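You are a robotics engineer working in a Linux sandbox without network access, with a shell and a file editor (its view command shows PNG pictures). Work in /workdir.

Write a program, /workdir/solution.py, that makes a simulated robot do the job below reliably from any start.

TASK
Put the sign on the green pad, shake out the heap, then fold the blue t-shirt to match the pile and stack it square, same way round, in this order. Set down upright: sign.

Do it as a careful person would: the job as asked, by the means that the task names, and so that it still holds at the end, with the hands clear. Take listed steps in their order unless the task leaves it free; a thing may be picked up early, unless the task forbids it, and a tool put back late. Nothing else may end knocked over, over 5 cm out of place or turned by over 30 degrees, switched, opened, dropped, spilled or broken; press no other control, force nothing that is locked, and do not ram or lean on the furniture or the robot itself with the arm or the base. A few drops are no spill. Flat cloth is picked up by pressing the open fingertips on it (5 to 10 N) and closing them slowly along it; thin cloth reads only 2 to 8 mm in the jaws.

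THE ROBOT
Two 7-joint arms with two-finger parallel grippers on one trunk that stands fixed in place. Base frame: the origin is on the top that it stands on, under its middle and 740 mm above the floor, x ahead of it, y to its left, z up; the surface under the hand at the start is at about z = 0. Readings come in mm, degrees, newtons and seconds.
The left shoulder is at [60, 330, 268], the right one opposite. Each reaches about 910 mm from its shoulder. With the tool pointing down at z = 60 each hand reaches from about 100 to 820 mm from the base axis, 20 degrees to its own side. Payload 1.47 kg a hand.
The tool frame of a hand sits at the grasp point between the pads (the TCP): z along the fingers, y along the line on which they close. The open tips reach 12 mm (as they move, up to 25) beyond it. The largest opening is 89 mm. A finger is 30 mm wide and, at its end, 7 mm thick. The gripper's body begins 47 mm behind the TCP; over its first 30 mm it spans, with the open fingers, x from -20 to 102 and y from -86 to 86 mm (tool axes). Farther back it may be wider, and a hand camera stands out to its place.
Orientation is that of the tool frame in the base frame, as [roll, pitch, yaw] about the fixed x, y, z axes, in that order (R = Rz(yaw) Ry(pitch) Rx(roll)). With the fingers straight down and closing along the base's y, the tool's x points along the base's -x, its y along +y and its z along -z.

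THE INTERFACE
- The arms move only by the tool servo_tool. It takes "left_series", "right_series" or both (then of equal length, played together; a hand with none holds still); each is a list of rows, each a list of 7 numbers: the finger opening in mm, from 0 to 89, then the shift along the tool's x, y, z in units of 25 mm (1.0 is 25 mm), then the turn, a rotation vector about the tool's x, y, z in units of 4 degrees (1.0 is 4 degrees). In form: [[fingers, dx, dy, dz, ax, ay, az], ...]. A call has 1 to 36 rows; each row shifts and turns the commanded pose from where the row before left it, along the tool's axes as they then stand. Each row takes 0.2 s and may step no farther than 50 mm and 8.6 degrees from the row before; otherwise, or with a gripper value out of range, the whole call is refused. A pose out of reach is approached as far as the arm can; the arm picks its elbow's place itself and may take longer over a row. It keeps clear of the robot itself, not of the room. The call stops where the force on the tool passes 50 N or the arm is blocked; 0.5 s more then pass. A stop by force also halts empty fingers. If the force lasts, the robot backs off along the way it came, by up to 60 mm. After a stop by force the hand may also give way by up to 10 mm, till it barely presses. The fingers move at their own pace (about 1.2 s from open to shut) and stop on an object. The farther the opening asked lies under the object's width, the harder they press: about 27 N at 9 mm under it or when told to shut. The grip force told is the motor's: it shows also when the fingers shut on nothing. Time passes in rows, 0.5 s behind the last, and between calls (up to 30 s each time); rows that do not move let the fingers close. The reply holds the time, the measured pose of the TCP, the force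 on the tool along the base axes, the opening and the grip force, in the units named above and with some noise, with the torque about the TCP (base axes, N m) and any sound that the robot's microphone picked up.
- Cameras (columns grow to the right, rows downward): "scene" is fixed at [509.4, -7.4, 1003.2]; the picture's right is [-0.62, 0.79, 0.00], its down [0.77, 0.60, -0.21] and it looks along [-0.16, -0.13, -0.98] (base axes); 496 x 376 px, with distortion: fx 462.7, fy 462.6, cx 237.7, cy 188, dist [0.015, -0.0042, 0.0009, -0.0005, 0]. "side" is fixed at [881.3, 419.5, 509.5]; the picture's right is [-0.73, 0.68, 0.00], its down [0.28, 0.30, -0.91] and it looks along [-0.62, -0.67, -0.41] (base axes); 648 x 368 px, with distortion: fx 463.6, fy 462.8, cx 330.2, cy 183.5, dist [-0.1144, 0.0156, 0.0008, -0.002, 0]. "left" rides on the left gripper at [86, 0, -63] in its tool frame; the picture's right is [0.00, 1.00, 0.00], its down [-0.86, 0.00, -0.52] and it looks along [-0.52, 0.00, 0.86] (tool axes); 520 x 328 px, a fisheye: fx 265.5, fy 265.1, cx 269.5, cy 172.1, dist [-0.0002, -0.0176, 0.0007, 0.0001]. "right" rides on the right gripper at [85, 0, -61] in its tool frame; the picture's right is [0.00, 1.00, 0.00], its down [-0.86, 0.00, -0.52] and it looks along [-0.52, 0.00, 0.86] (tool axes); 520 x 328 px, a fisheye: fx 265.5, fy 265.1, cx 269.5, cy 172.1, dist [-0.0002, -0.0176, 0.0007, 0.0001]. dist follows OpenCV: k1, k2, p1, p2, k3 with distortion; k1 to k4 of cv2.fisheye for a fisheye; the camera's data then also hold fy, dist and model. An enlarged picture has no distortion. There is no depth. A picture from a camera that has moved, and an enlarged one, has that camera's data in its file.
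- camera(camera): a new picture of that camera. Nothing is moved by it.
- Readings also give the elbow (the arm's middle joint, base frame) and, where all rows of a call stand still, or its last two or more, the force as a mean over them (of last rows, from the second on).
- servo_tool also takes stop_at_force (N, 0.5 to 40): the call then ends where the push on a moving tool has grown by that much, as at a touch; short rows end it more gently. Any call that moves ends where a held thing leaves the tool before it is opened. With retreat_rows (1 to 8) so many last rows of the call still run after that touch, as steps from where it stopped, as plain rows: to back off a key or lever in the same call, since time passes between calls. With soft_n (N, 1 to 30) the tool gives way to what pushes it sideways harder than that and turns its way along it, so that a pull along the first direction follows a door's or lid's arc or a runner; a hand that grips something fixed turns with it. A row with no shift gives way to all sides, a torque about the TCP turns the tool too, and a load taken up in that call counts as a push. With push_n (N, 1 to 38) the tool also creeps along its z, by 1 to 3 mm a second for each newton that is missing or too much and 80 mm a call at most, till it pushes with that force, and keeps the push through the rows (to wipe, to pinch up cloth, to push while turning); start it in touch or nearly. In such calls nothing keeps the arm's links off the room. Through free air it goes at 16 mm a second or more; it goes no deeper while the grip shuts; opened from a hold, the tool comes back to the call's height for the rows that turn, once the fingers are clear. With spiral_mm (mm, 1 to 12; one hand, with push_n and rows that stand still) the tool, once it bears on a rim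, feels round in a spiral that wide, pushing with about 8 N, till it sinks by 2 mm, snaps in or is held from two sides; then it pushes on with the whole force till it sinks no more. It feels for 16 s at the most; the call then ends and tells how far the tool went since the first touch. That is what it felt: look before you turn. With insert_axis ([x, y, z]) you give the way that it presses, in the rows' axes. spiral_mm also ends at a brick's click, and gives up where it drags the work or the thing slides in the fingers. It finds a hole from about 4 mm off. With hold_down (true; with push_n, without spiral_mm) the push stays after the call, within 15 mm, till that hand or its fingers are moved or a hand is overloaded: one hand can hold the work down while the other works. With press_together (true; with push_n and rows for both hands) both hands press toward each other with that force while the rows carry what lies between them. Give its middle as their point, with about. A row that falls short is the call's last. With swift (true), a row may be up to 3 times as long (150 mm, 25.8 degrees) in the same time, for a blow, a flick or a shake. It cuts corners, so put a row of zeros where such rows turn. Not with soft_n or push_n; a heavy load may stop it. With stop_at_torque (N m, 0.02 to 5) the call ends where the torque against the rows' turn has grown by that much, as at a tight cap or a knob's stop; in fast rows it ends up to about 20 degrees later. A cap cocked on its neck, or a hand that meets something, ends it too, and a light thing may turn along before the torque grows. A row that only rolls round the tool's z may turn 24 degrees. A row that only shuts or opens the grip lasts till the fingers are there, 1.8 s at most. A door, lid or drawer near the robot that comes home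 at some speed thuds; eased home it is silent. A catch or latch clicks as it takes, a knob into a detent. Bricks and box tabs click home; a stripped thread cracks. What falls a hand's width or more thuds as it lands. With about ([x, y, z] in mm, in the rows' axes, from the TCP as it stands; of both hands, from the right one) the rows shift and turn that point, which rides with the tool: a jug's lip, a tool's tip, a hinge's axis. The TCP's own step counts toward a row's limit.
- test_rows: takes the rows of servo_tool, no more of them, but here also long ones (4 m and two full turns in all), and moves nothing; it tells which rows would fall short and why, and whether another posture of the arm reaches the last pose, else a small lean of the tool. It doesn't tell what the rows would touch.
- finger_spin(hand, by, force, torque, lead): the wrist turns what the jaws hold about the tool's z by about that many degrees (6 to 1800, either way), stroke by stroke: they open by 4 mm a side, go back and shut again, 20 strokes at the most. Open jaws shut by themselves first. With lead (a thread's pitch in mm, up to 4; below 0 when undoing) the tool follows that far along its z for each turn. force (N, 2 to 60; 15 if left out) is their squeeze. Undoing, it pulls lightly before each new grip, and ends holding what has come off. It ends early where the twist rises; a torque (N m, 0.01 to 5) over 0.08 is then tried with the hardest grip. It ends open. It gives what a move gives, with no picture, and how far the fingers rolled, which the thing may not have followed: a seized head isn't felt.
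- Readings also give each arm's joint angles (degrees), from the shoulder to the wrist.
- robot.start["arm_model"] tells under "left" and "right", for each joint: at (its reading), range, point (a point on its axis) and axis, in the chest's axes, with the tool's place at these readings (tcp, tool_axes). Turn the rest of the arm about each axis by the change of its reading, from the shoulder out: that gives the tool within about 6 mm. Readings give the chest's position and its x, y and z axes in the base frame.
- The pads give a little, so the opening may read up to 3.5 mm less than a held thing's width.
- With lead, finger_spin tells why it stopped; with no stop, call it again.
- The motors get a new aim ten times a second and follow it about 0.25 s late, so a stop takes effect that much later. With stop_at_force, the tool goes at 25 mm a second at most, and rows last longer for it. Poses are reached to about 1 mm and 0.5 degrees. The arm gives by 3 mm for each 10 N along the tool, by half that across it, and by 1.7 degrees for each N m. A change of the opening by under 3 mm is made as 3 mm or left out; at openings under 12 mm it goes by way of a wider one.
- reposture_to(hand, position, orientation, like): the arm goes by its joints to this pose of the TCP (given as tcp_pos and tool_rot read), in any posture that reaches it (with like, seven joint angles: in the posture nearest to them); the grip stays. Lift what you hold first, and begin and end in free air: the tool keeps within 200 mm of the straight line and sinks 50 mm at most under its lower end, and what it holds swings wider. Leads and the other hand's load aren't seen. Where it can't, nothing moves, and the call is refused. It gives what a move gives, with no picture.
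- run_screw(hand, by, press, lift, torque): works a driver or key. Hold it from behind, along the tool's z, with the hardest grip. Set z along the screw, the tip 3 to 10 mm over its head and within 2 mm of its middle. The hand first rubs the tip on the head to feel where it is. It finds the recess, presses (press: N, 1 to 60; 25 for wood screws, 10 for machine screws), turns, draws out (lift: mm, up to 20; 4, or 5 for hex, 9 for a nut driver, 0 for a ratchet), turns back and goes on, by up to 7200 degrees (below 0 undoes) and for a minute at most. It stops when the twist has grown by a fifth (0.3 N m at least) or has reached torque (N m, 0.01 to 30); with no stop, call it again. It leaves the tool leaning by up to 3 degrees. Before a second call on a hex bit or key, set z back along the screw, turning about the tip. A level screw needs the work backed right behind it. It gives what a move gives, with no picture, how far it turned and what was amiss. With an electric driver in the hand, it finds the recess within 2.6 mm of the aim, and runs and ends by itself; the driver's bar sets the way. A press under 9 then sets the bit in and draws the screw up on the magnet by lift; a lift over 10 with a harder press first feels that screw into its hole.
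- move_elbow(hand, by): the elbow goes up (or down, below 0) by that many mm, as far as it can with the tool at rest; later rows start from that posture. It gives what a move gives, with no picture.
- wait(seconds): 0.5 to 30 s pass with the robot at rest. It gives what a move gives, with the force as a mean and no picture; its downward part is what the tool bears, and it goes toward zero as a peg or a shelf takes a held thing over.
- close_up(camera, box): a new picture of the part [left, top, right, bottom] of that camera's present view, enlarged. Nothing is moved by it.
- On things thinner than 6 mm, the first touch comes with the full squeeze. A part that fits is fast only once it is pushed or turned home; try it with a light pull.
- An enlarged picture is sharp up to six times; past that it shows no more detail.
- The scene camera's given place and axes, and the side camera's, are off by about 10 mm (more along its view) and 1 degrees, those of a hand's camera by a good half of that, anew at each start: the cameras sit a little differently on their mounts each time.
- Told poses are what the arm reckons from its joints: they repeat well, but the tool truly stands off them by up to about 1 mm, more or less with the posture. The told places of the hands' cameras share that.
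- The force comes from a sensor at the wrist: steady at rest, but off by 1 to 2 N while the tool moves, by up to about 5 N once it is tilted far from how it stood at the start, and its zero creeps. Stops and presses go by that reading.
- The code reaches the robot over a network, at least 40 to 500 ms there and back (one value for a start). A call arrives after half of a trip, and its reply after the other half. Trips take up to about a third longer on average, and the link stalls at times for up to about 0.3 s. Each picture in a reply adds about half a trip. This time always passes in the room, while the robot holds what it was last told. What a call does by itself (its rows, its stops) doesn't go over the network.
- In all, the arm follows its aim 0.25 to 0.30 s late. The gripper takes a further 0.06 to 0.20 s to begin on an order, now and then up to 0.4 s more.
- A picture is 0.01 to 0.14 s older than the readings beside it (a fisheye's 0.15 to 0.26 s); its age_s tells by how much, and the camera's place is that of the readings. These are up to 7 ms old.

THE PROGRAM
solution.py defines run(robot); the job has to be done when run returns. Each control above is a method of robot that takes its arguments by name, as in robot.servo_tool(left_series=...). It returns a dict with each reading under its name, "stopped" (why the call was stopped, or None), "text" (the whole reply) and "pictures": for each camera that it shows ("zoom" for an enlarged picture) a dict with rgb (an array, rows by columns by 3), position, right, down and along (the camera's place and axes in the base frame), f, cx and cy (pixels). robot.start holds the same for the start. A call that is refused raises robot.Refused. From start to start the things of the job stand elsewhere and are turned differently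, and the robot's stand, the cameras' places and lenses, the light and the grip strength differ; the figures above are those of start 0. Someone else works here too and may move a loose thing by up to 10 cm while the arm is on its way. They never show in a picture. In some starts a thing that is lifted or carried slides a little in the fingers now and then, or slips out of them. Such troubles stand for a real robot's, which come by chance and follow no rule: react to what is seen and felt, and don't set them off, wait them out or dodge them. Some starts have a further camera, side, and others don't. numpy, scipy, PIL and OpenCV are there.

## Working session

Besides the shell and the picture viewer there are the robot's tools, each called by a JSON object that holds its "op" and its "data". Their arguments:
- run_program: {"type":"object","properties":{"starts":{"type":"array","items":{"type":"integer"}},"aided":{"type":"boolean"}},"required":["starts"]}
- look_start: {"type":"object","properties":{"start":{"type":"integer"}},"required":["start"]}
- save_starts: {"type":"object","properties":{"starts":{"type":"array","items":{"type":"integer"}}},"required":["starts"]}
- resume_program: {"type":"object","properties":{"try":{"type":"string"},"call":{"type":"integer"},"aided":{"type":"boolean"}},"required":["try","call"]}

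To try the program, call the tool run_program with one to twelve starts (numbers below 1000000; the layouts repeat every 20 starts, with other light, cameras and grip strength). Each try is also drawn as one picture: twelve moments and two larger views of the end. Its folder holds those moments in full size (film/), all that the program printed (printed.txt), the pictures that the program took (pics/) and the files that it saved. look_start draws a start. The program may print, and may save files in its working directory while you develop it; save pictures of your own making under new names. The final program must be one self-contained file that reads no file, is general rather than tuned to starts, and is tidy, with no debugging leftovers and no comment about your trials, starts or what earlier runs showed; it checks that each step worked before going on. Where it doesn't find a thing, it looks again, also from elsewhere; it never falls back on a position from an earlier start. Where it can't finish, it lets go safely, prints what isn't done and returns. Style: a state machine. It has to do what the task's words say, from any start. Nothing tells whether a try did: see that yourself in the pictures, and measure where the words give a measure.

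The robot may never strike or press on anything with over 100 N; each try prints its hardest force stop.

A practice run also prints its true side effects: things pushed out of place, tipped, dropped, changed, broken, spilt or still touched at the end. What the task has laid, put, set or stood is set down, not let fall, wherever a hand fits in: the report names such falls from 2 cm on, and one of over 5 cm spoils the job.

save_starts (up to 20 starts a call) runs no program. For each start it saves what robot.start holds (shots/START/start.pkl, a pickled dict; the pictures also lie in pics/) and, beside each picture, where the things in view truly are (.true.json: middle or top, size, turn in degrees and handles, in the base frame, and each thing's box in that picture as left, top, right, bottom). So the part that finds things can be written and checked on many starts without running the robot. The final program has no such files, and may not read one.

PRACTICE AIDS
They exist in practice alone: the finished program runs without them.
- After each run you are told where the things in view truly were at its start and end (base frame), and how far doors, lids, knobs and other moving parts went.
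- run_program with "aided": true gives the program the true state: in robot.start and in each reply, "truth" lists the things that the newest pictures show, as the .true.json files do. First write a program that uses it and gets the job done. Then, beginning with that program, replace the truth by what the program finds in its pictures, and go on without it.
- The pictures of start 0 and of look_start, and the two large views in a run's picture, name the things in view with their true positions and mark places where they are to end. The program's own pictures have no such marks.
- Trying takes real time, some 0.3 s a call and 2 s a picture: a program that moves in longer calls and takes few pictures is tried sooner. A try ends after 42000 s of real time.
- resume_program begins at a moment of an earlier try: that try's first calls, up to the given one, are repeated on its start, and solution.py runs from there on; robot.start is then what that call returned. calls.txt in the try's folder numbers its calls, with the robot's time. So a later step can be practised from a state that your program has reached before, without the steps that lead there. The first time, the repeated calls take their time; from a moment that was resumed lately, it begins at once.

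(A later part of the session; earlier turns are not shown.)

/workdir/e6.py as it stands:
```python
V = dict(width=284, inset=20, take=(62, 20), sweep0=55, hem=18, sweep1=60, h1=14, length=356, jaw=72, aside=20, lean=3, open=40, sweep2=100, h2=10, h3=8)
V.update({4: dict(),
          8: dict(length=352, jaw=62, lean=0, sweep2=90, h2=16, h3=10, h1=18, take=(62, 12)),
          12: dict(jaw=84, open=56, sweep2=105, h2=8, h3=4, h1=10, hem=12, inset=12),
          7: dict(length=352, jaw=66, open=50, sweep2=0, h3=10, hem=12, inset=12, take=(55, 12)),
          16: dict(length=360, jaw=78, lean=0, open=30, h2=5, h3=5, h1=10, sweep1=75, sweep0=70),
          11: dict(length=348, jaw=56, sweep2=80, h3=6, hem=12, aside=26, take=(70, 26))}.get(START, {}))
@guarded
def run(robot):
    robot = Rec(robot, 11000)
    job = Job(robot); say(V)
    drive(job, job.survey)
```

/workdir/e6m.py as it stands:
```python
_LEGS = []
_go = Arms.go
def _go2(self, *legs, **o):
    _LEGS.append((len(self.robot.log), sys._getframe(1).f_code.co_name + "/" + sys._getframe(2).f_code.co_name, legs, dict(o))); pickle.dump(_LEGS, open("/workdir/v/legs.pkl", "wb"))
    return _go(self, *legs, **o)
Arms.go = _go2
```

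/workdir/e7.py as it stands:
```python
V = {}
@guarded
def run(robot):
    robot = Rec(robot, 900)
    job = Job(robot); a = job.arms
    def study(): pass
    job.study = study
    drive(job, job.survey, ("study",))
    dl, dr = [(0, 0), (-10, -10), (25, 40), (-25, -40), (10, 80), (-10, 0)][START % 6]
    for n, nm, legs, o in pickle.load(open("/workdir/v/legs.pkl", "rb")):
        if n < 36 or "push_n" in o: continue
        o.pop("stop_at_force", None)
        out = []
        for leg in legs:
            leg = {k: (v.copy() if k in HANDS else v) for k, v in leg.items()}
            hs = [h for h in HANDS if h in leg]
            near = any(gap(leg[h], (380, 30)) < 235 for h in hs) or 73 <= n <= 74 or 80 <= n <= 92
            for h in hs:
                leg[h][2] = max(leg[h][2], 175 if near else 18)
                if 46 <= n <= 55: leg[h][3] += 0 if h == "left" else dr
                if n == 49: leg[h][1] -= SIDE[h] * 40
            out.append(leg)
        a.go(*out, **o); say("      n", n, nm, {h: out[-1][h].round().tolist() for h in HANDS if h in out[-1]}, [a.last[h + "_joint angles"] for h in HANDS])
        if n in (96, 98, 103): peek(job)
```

View /workdir/v/a.jpg

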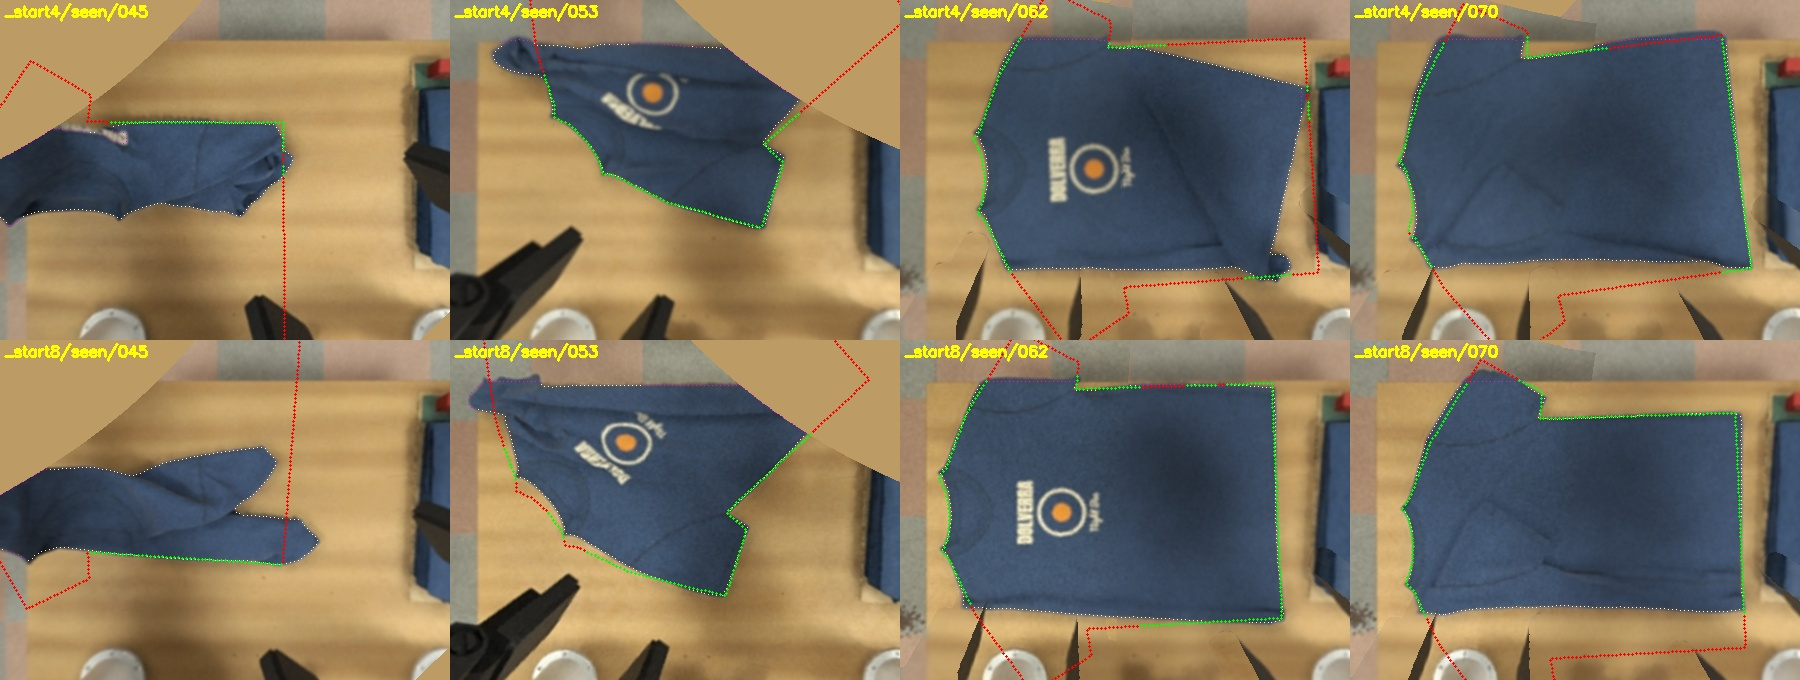

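```bash
cd /workdir; ls; wc -l src/*.py e6.py e6m.py e7.py mock.py; cat mk.sh; cat src/base.py
```

```text
__pycache__
e1.py
e2.py
e3.py
e4.py
e5.py
e6.py
e6m.py
e7.py
flags
load.txt
mk.sh
mock.py
mont.py
pics
runs
shots
solution.py
src
start0
t1.py
t2.py
t3.py
t4.py
t5.py
t6.py
tools.py
v
wall.txt
  192 src/base.py
   83 src/dev.py
  505 src/job.py
  345 src/see.py
   12 e6.py
    6 e6m.py
   24 e7.py
   96 mock.py
 1263 total
#!/bin/bash
cd /workdir; rm -f flags/*; cat src/base.py src/see.py src/job.py src/dev.py "$@" > solution.py; python3 -m py_compile solution.py
"""Puts the sign on its pad, shakes out the heaped t-shirt, folds it like the pile and stacks it there."""
import math

import cv2
import numpy as np
from scipy import ndimage, optimize, signal, spatial
from scipy.spatial.transform import Rotation

# The robot. Lengths are in mm and angles in degrees, in the base frame.
HANDS = ("left", "right")
SIDE = {"left": 1.0, "right": -1.0}
OTHER = {"left": "right", "right": "left"}
SHOULDER = {"left": np.array([60.0, 330.0, 268.0]), "right": np.array([60.0, -330.0, 268.0])}
DOWN = np.diag([-1.0, 1.0, -1.0])
OPEN = 89.0
TIP = 25.0
WRIST = (272.0, 76.0)


def vec(*values):
    return np.array(values, float)


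def unit(v):
    v = np.asarray(v, float)
    return v / max(np.linalg.norm(v), 1e-9)


def gap(a, b):
    return math.hypot(a[0] - b[0], a[1] - b[1])


def heading(v):
    return math.degrees(math.atan2(v[1], v[0]))


def toward(degrees):
    return vec(math.cos(math.radians(degrees)), math.sin(math.radians(degrees)))


def wrap(degrees, period=360.0):
    return (degrees + period / 2) % period - period / 2


def turned(points, degrees):
    c, s = toward(degrees)
    return np.asarray(points, float) @ np.array([[c, s], [-s, c]])


def pose(xy, z, twist, lean=(0.0, 0.0)):
    """Place of the shut fingertips, heading of the hand's camera side, and lean of the fingers from plumb."""
    return vec(xy[0], xy[1], z, twist, lean[0], lean[1])


def tool_axes(p):
    swing = Rotation.from_rotvec([p[5], -p[4], 0], degrees=True)
    return (swing * Rotation.from_euler("z", p[3] - 180, degrees=True)).as_matrix() @ DOWN


def radial(hand, xy):
    return heading(np.asarray(xy[:2]) - SHOULDER[hand][:2])


def wrist_reach(hand, xy, z, lean):
    c, s = toward(lean)
    return math.hypot(max(gap(xy, SHOULDER[hand]) - WRIST[0] * s - WRIST[1] * c, 0),
                      z + WRIST[0] * c - WRIST[1] * s - SHOULDER[hand][2])


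def reach(hand, xy, z, twist=None, lean=0.0, limits=(112.0, 615.0)):
    """A pose that leans to or from the shoulder no more than the arm's length asks for."""
    out = radial(hand, xy)
    leans = sorted(lean + np.arange(-30.0, 121.0 - lean, 2.0), key=lambda a: abs(a - lean))
    lengths = np.array([wrist_reach(hand, xy, z, a) for a in leans])
    lean = leans[np.argmin(np.abs(lengths - np.clip(lengths, *limits)))]
    return pose(xy, z, out if twist is None else twist, toward(out) * lean)


def twist_for(hand, xy, closing):
    """The twist that shuts the fingers along a heading, with the camera facing away from the shoulder."""
    out = radial(hand, xy)
    return out + wrap(closing + 90 - out, 180)


class Arms:
    """Turns paths of poses into rows and remembers where each hand was sent."""

    def __init__(self, robot):
        self.robot = robot
        self.last = robot.start
        self.grip = {h: OPEN for h in HANDS}
        self.aim = {}
        for h in HANDS:
            twist = radial(h, robot.start[h + "_tcp_pos"]) + SIDE[h] * robot.start[h + "_joint angles"][6]
            self.aim[h] = self.measured(h, twist)

    def axes(self, hand):
        return Rotation.from_euler("xyz", self.last[hand + "_tool_rot"], degrees=True).as_matrix()

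    def measured(self, hand, twist):
        r = self.axes(hand)
        lean = unit(r[:2, 2]) * math.degrees(math.acos(np.clip(-r[2, 2], -1, 1)))
        x = Rotation.from_rotvec([-lean[1], lean[0], 0], degrees=True).apply(r[:, 0])
        tip = np.array(self.last[hand + "_tcp_pos"]) + TIP * r[:, 2]
        return pose(tip, tip[2], twist + wrap(heading(x) - twist), lean)

    def width(self, hand):
        return self.last[hand + "_gripper_width"]

    def at_height(self, hand, z):
        return reach(hand, self.aim[hand], z, self.aim[hand][3])

    def tracks(self, legs, step):
        """A leg is {hand: pose, "grip": {hand: opening}, "step": mm a row, "rows": least number of rows}."""
        hands = [h for h in HANDS if any(h in leg or h in leg.get("grip", ()) for leg in legs)]
        now = {h: np.append(self.aim[h], self.grip[h]) for h in hands}
        out = {h: [] for h in hands}
        for leg in legs:
            goal = {h: np.append(leg.get(h, now[h][:6]), leg.get("grip", {}).get(h, now[h][6])) for h in hands}
            pace, n = leg.get("step", step), leg.get("rows", 1)
            for h in hands:
                goal[h][2] = max(goal[h][2], 0.0)
                way = [tool_axes(now[h] + (goal[h] - now[h]) * k / 8) for k in range(9)]
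                spin = 8 * max(Rotation.from_matrix(r.T @ s).magnitude() for r, s in zip(way, way[1:]))
                n = max(n, math.ceil(np.linalg.norm(goal[h][:3] - now[h][:3]) / pace),
                        math.ceil(math.degrees(spin) / (8.0 if pace <= 45 else min(pace / 4, 23.0))))
            for h in hands:
                out[h] += [np.append((now[h] + (goal[h] - now[h]) * k / n)[:6], goal[h][6]) for k in range(1, n + 1)]
            now = goal
        return out

    def rows(self, hand, track):
        out, r = [], tool_axes(self.aim[hand])
        p = self.aim[hand][:3] - TIP * r[:, 2]
        for row in track:
            s = tool_axes(row)
            q = row[:3] - TIP * s[:, 2]
            out.append([float(row[6]), *(r.T @ (q - p) / 25).tolist(),
                        *(Rotation.from_matrix(r.T @ s).as_rotvec(degrees=True) / 4).tolist()])
            p, r = q, s
        return out

    def go(self, *legs, step=45.0, **options):
        """Plays the legs and tells whether they ran to their end."""
        if max(leg.get("step", step) for leg in legs) > 45:
            options["swift"] = True
        tracks = self.tracks(legs, step)
        for k in range(0, len(next(iter(tracks.values()))), 36):
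            part = {h: t[k:k + 36] for h, t in tracks.items()}
            self.last = self.robot.servo_tool(**{h + "_series": self.rows(h, t) for h, t in part.items()}, **options)
            plain = not self.last["stopped"] and "push_n" not in options and "out of reach" not in self.last["text"]
            for h, t in part.items():
                real = self.measured(h, t[-1][3])
                miss = np.abs(real - t[-1][:6])
                self.aim[h] = t[-1][:6] if plain and miss[:3].max() < 6 and miss[3:].max() < 2 else real
                self.grip[h] = t[-1][6]
            log(self, "go", list(part))  # dev
            if self.last["stopped"]:
                return False
        return True


class Camera:
    """A picture and its lens; fix is a small turn (degrees) and shift of the camera along its own axes."""

    def __init__(self, picture, fix=np.zeros(6)):
        self.picture = picture
        self.rgb = np.asarray(picture["rgb"])
        axes = np.array([picture["right"], picture["down"], picture["along"]], float)
        self.pos = np.array(picture["position"], float) + fix[3:] @ axes
        self.axes = Rotation.from_rotvec(fix[:3], degrees=True).as_matrix() @ axes
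        self.f = vec(picture["f"], picture.get("fy", picture["f"]))
        self.c = vec(picture["cx"], picture["cy"])
        self.dist = np.array(picture.get("dist", np.zeros(5)), float)
        self.fisheye = picture.get("model") == "fisheye"

    def project(self, points):
        q = (np.asarray(points, float) - self.pos) @ self.axes.T
        k = self.dist
        if self.fisheye:
            r = np.hypot(q[..., 0], q[..., 1]) + 1e-9
            t = np.minimum(np.arctan2(r, q[..., 2]), 1.6)
            s = t * np.polyval([k[3], k[2], k[1], k[0], 1], t * t) / r
            x, y = q[..., 0] * s, q[..., 1] * s
        else:
            u, v = (q[..., i] / np.maximum(q[..., 2], 1e-3) for i in (0, 1))
            r2 = np.minimum(u * u + v * v, 1.6)
            g = np.polyval([k[4], k[1], k[0], 1], r2)
            x = u * g + 2 * k[2] * u * v + k[3] * (r2 + 2 * u * u)
            y = v * g + k[2] * (r2 + 2 * v * v) + 2 * k[3] * u * v
        return np.stack([x, y], -1) * self.f + self.c
```

```bash
cd /workdir; cat src/see.py
```

```text
# The top view: a grid over the table.
CELL = 2.0
ORIGIN = vec(-20, -760)
GRID = ORIGIN + CELL * np.moveaxis(np.indices((410, 690)), 0, -1)

# The things. The flat t-shirt's frame has x across it, toward the wearer's left when it lies face up,
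# and y from the hem toward the collar, where it is zero.
SIGN_SIZE = vec(80, 26, 40)
PAD_TOP = 6.0
LENGTH = 672.0
HALF_OUTLINE = vec([0, -17], [45, -12], [74, 1], [92, -14], [143, -35], [200, -59], [363, -168], [293, -288],
                   [240, -281], [235, -LENGTH])
SHOULDER_LINE, SLEEVE_END, HEM_CORNER = HALF_OUTLINE[2:7], HALF_OUTLINE[6], HALF_OUTLINE[-1]
SPOT = vec(0, -236)
OUTLINE = np.vstack([HALF_OUTLINE[::-1], HALF_OUTLINE[1:] * [-1, 1]])
PRINT_AREA = vec([-75, -150], [75, -150], [75, -325], [-75, -325])


def cell(xy):
    return (np.asarray(xy, float)[..., :2] - ORIGIN) / CELL


def sample(layer, xy):
    return ndimage.map_coordinates(layer.astype(np.float32), cell(np.atleast_2d(xy)).T, order=1)


def region(polygon):
    mask = np.zeros(GRID.shape[:2], np.uint8)
    return cv2.fillPoly(mask, [np.rint(cell(polygon)[:, ::-1]).astype(np.int32)], 1) > 0


def morph(mask, operation, radius):
    size = 2 * round(radius / CELL) + 1
    return cv2.morphologyEx(mask.astype(np.uint8), operation,
                            cv2.getStructuringElement(cv2.MORPH_ELLIPSE, (size, size))) > 0


def area(mask):
    return mask.sum() * CELL ** 2


def blobs(mask, least):
    """The connected parts of a mask, their holes filled, the largest first."""
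    labels, count = ndimage.label(ndimage.binary_fill_holes(mask))
    sizes = np.bincount(labels.ravel())[1:] * CELL ** 2
    return [labels == k + 1 for k in np.argsort(-sizes) if sizes[k] >= least]


class Box:
    """A rectangle on the table; its heading is that of its long side."""

    def __init__(self, centre, size, direction):
        self.centre, self.size, self.heading = np.asarray(centre, float), np.asarray(size, float), direction

    @classmethod
    def around(cls, mask):
        centre, size, direction = cv2.minAreaRect(GRID[mask].astype(np.float32))
        return cls(centre, sorted(size)[::-1], wrap(direction + 90 * (size[1] > size[0]), 180))

    def place(self, local):
        return self.centre + turned(local, self.heading)

    def local(self, xy):
        return turned(np.asarray(xy)[..., :2] - self.centre, -self.heading)

    def region(self, margin=0.0):
        return region(self.place(vec([1, 1], [-1, 1], [-1, -1], [1, -1]) * (self.size / 2 + margin)))


def tones(rgb):
    """Blueness, greenness and brightness, as logarithms."""
    r, g, b = np.moveaxis(np.log(np.maximum(rgb, 0) + 4), -1, 0)
    return np.stack([b - r, g - r, (r + g + b) / 3], -1)


def resample(camera, points):
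    pixels = camera.project(points).astype(np.float32)
    rgb = cv2.GaussianBlur(camera.rgb.astype(np.float32), (0, 0), 0.6)
    inside = ((pixels > 1) & (pixels < vec(*rgb.shape[1::-1]) - 2)).all(-1)
    return cv2.remap(rgb, pixels[..., 0], pixels[..., 1], cv2.INTER_CUBIC), inside


def level(xy, z):
    return np.concatenate([xy, np.full(xy.shape[:-1] + (1,), z)], -1)


def table_tone(camera, known=None):
    """The tones of the bare table in a picture; all colours are judged against them."""
    rgb, inside = resample(camera, level(GRID[70:330:2, ::2], 0.0))
    t = tones(rgb)[inside]
    if known is None:
        return np.median(t[t[:, 0] < np.percentile(t[:, 0], 50)], 0)
    t = t[(np.abs(t[:, :2] - known[:2]) < [0.22, 0.1]).all(1)]
    return np.median(t, 0) if len(t) > 300 else known


class TopView:
    """What some pictures show of one level plane, sorted by colour."""

    def __init__(self, cameras, z):
        points = level(GRID, z)
        best, tone = np.zeros(GRID.shape[:2]), np.zeros(points.shape)
        for camera in cameras:
            rgb, inside = resample(camera, points)
            t = tones(rgb) - camera.table
            fingers = morph(morph((t[..., 2] < -1.15) & (t[..., 0] < 0.7), cv2.MORPH_OPEN, 8), cv2.MORPH_DILATE, 8)
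            worth = inside * np.where(fingers, 1e-3, 1.0) * (camera.pos[2] - z) ** 2 / \
                np.linalg.norm(points - camera.pos, axis=-1) ** 3
            tone[worth > best] = t[worth > best]
            best = np.maximum(best, worth)
        blue, green, bright = np.moveaxis(tone, -1, 0)
        self.tone = tone  # dev
        self.bare = (best > 0) & (np.abs(blue) < 0.3) & (np.abs(green) < 0.16) & (bright > -1.2)
        core = morph((blue > 0.8) & (blue - green > 0.46), cv2.MORPH_OPEN, 4)
        self.blue = morph(core, cv2.MORPH_DILATE, 4) & (blue > 0.55)
        self.red = (green < -0.38) & (green < blue / 2 - 0.25)
        self.green = morph((green > 0.26) & (green > blue / 2 + 0.02) & (bright > -1.2), cv2.MORPH_OPEN, 6)
        self.orange = (blue < -0.4) & (green > blue / 2)
        self.pale = (best > 0) & (blue < 0.8) & (bright > -0.45)


def edge_points(mask, step=8.0):
    """Evenly spaced points of a mask's outline, with their outward normals."""
    contours, _ = cv2.findContours(mask.astype(np.uint8), cv2.RETR_EXTERNAL, cv2.CHAIN_APPROX_NONE)
    line = ORIGIN + CELL * max(contours, key=len)[:, 0, ::-1]
    points, normals = along_outline(ndimage.gaussian_filter1d(line, 1.5, axis=0, mode="wrap"), step)
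    return points + normals * CELL / 2, normals


def along_outline(polygon, step):
    line = np.vstack([polygon, polygon[:1]])
    run = np.append(0, np.cumsum(np.linalg.norm(np.diff(line, axis=0), axis=1)))
    at = np.arange(0, run[-1], step)
    points, ahead, behind = (np.stack([np.interp((at + d) % run[-1], run, line[:, i]) for i in (0, 1)], -1)
                             for d in (0, 6, -6))
    sense = np.sign(np.sum(line[:-1, 0] * line[1:, 1] - line[1:, 0] * line[:-1, 1]))
    normals = turned(ahead - behind, -90) * sense
    return points, normals / np.maximum(np.linalg.norm(normals, axis=1, keepdims=True), 1e-9)


MODEL, MODEL_NORMALS = along_outline(OUTLINE, 8.0)


class Cloth:
    """The t-shirt's footprint, and the part of its outline that borders on the bare table."""

    def __init__(self, view, mask):
        self.mask = mask
        inner = morph(mask, cv2.MORPH_ERODE, 10)
        self.ink = view.pale & inner
        self.spot = next((GRID[spot].mean(0) for spot in blobs(view.orange & inner, 400)), None)
        self.outline, normals = edge_points(mask)
        self.free = sample(view.bare, self.outline + 8 * normals) > 0.5
        self.outward = normals
        self.points, self.normals = self.outline[self.free], normals[self.free]

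    def edge(self, start, direction, within=60.0):
        """Where a line from inside the cloth leaves it, looking that far to either side of start."""
        line = start + np.arange(-within, within, 1.0)[:, None] * direction
        inside = sample(self.mask, line) > 0.5
        leaves = np.flatnonzero(inside[:-1] & ~inside[1:])
        return line[min(leaves, key=lambda k: abs(k - within))] if len(leaves) else None

    def grab(self, tip):
        """A place just inside a point of the outline, and the way from there into the cloth."""
        inward = unit(GRID[self.mask & (np.linalg.norm(GRID - tip, axis=-1) < 55)].mean(0) - tip)
        return tip + 22 * inward, inward

    def corner(self, near, outward):
        """The grab at the corner that points a given way near a place."""
        return self.grab(max(self.outline, key=lambda p: p @ outward - 3 * max(gap(p, near) - 60, 0)))

    def tips(self):
        """Grabs at the points that stick out of the footprint, the most marked first."""
        depth = ndimage.distance_transform_edt(self.mask) * CELL
        core = GRID[depth >= min(70.0, 0.7 * depth.max())]
        out, nearest = spatial.cKDTree(core).query(self.outline)
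        peaks = np.flatnonzero(out == ndimage.maximum_filter1d(out, 15, mode="wrap"))
        return [self.grab(self.outline[k]) for k in sorted(peaks, key=lambda k: -out[k])]


class Lie:
    """The flat t-shirt's outline, or a part of it, laid where it best meets the visible edges of the cloth."""

    def __init__(self, cloth, origin, turn, part=1.0, spot_weight=3.0):
        self.cloth, self.origin, self.turn = cloth, np.array(origin, float), float(turn)
        tree = spatial.cKDTree(np.hstack([cloth.points, 25 * cloth.normals]))
        for tolerance in (26, 20, 15, 12, 12):
            points, normals = self.place(MODEL), turned(MODEL_NORMALS, self.turn)
            distance, k = tree.query(np.hstack([points, 25 * normals]))
            goals, weight = cloth.points[k], np.maximum(1 - (distance / tolerance) ** 2, 0) * part
            if cloth.spot is not None:
                points, goals = np.vstack([points] + [self.place(SPOT)] * 2), np.vstack([goals] + [cloth.spot] * 2)
                normals = np.vstack([normals, np.eye(2)])
                weight = np.append(weight, [spot_weight * max(self.spot_match(), 0)] * 2)
            pivot = np.average(points, 0, weight + 1e-6)
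            slope = np.column_stack([normals, np.sum(turned(points - pivot, 90) * normals, 1) / 200]) * weight[:, None]
            miss = np.sum((goals - points) * normals, 1) * weight
            move = np.linalg.solve(slope.T @ slope + 0.3 * np.eye(3), slope.T @ miss)
            self.origin = pivot + move[:2] + turned(self.origin - pivot, math.degrees(move[2] / 200))
            self.turn = wrap(self.turn + math.degrees(move[2] / 200))
        distance, _ = tree.query(np.hstack([self.place(MODEL), 25 * turned(MODEL_NORMALS, self.turn)]))
        self.met = distance < 18
        self.stray = area(cloth.mask & ~morph(region(self.place(OUTLINE)), cv2.MORPH_DILATE, 14))
        self.face_up = area(cloth.ink & region(self.place(PRINT_AREA))) > 500
        self.score = 8 * np.maximum(1 - (distance / 20) ** 2, 0).sum() - self.stray / 60 + 150 * self.spot_match()

    def place(self, local):
        return self.origin + turned(local, self.turn)

    def local(self, xy):
        return turned(np.asarray(xy)[..., :2] - self.origin, -self.turn)

    def spot_match(self):
        return 0.0 if self.cloth.spot is None else max(1 - (gap(self.place(SPOT), self.cloth.spot) / 60) ** 2, -1)

    def shows(self, local, radius):
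        """The share of the outline near a point of the flat t-shirt that is seen where it should be."""
        return self.met[np.linalg.norm(MODEL - local, axis=1) < radius].mean()

    def covered(self, half_width, top, bottom):
        """The share of a stripe down the t-shirt's middle in which there is cloth."""
        stripe = vec([-half_width, top], [half_width, top], [half_width, bottom], [-half_width, bottom])
        return self.cloth.mask[region(self.place(stripe))].mean()

    def at_end(self, end):
        """The fit of the shoulders alone (end 1) or of the lower body alone (end -1), since cloth shears."""
        if end > 0:
            return Lie(self.cloth, self.origin, self.turn, MODEL[:, 1] > -110, 0.5)
        return Lie(self.cloth, self.origin, self.turn, MODEL[:, 1] < -300)

    @classmethod
    def find(cls, cloth, possible=lambda lie: True):
        if len(cloth.points) < 20:
            return None
        middle = cloth.points.mean(0)
        votes = np.zeros((90, 120, 120), np.float32)
        pivot = vec(0, -LENGTH / 2)
        for k in range(90):
            i, j = np.nonzero(turned(MODEL_NORMALS, 4 * k) @ cloth.normals.T > 0.96)
            bins = np.rint((cloth.points[j] - turned(MODEL[i] - pivot, 4 * k) - middle) / 8 + 60).astype(int)
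            bins = bins[((bins >= 0) & (bins < 120)).all(1)]
            np.add.at(votes[k], (bins[:, 0], bins[:, 1]), 1)
        votes = ndimage.gaussian_filter(votes, (0.5, 1, 1), mode="wrap")
        peaks = np.argwhere((votes == ndimage.maximum_filter(votes, (5, 7, 7), mode="wrap")) & (votes > 0))
        peaks = sorted(peaks, key=lambda p: -votes[tuple(p)])[:24]
        seeds = [(middle + (p[1:] - 60) * 8 - turned(pivot, 4 * p[0]), 4 * p[0]) for p in peaks]
        if cloth.spot is not None:
            seeds += [(cloth.spot - turned(SPOT, turn), turn) for turn in range(-12, 61, 6)]
        return max(filter(possible, (cls(cloth, *seed) for seed in seeds)), key=lambda lie: lie.score, default=None)


class Packet(Box):
    """The rectangle of a partly or wholly folded t-shirt; its heading is toward the collar."""

    def __init__(self, cloth, direction):
        for _ in range(3):
            points, normals = turned(cloth.outline, -direction), turned(cloth.outward, -direction)
            sides = [points[normals[:, 1] * side > 0.9] for side in (1, -1)]
            direction += math.degrees(np.mean([np.polyfit(*side.T, 1)[0] for side in sides if len(side) > 5] or 0))
        left, right = (np.median(side[:, 1]) for side in sides)
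        top, bottom = points[:, 0].max(), np.median(points[normals[:, 0] < -0.9, 0])
        super().__init__(turned([top + bottom, left + right], direction) / 2, (top - bottom, left - right), direction)
        self.excess = (np.abs(self.local(cloth.outline)) - self.size / 2).max()

    def below_collar(self, distance, aside=0.0):
        return self.place((self.size[0] / 2 - distance, aside))


class Eyes:
    """The hands' cameras, and what is learnt about their mounts."""

    def __init__(self, arms):
        self.arms = arms
        self.fix = {h: np.zeros(6) for h in HANDS}
        self.table = {h: None for h in HANDS}
        self.mount = {}
        for h in HANDS:
            camera, r = Camera(arms.robot.start["pictures"][h]), arms.axes(h)
            self.mount[h] = (r.T @ (camera.pos - arms.aim[h][:3]), camera.axes @ r)

    def camera(self, hand, picture):
        camera = Camera(picture, self.fix[hand])
        if self.table[hand] is None:
            self.table[hand] = table_tone(camera)
        camera.table = table_tone(camera, self.table[hand])
        return camera

    def look(self, hand):
        return self.camera(hand, self.arms.robot.camera(camera=hand)["pictures"][hand])

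    def look_from(self, poses, *before):
        self.arms.go(*before, {**poses, "step": 110}, {"rows": 2})
        return [self.look(h) for h in poses]

    def over(self, hand, xy, z=520.0):
        """A pose from which the camera looks down on a place, clear of the fingers."""
        lean = np.clip((gap(xy, SHOULDER[hand]) - 170) / 8, 8, 24)
        beyond = (z + 105) * math.tan(math.radians(24 - lean)) - toward(lean) @ [86, -88]
        return reach(hand, np.asarray(xy[:2]) + toward(radial(hand, xy)) * beyond, z, lean=lean)

    def aimed(self, hand, place, twist, target, aside):
        """The pose at a place that shows a target at a given offset from the picture's middle."""
        offset, axes = self.mount[hand]

        def miss(lean):
            r = tool_axes(pose(place, place[2], twist, lean))
            return axes @ r.T @ unit(target - place - r @ offset) - unit([*aside, 1])
        return pose(place, place[2], twist, optimize.least_squares(miss, toward(twist) * 30).x)

    def calibrate(self, shots, spot):
        """Finds how the cameras sit on their mounts from many views of one spot; returns the spot's place."""
        seen = [(h, camera.picture, camera.project(found)) for h, camera in shots
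                for found in [orange_spot(camera, spot)] if found is not None]
        spread = np.tile(vec(0.5, 0.5, 0.5, 4, 4, 4), 2)

        def misses(x):
            fix = dict(zip(HANDS, x[3:].reshape(2, 6)))
            return np.concatenate([x[3:] / spread] + [(Camera(picture, fix[h]).project(x[:3]) - pixel) / 0.5
                                                      for h, picture, pixel in seen])
        if len(seen) < 6:
            return None
        x = optimize.least_squares(misses, np.append(spot, np.zeros(12)), loss="soft_l1", f_scale=3).x
        self.fix = dict(zip(HANDS, x[3:].reshape(2, 6)))
        say("calib", len(seen), x.round(2).tolist(), np.abs(misses(x)[12:]).max() * .5, np.std(misses(x)[12:]) * .5)  # dev
        return x[:3]


def orange_spot(camera, near, within=60):
    """The middle of the print's orange spot, on the level of the point near which it is sought."""
    patch = near[:2] + np.moveaxis(np.indices((2 * within + 1,) * 2), 0, -1) - within
    rgb, inside = resample(camera, level(patch, near[2]))
    t = tones(rgb) - camera.table
    labels, count = ndimage.label(inside & (t[..., 0] < 0.1))
    warm = rgb[..., 0] - rgb[..., 2]
    for k in 1 + np.argsort(-np.bincount(labels.ravel())[1:]):
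        spot = labels == k
        halo = ndimage.binary_dilation(spot, iterations=7)
        rim = ndimage.binary_dilation(halo, iterations=3) & ~halo
        if 150 < spot.sum() < 2000 and inside[rim].all() and (t[rim, 0] > 0.6).mean() > 0.85:
            weight = np.clip((warm[halo] - np.median(warm[rim])) / (warm[spot].max() - np.median(warm[rim])), 0.25, 0.75)
            return np.append(np.average(patch[halo], 0, weight - 0.25), near[2])
    return None
```

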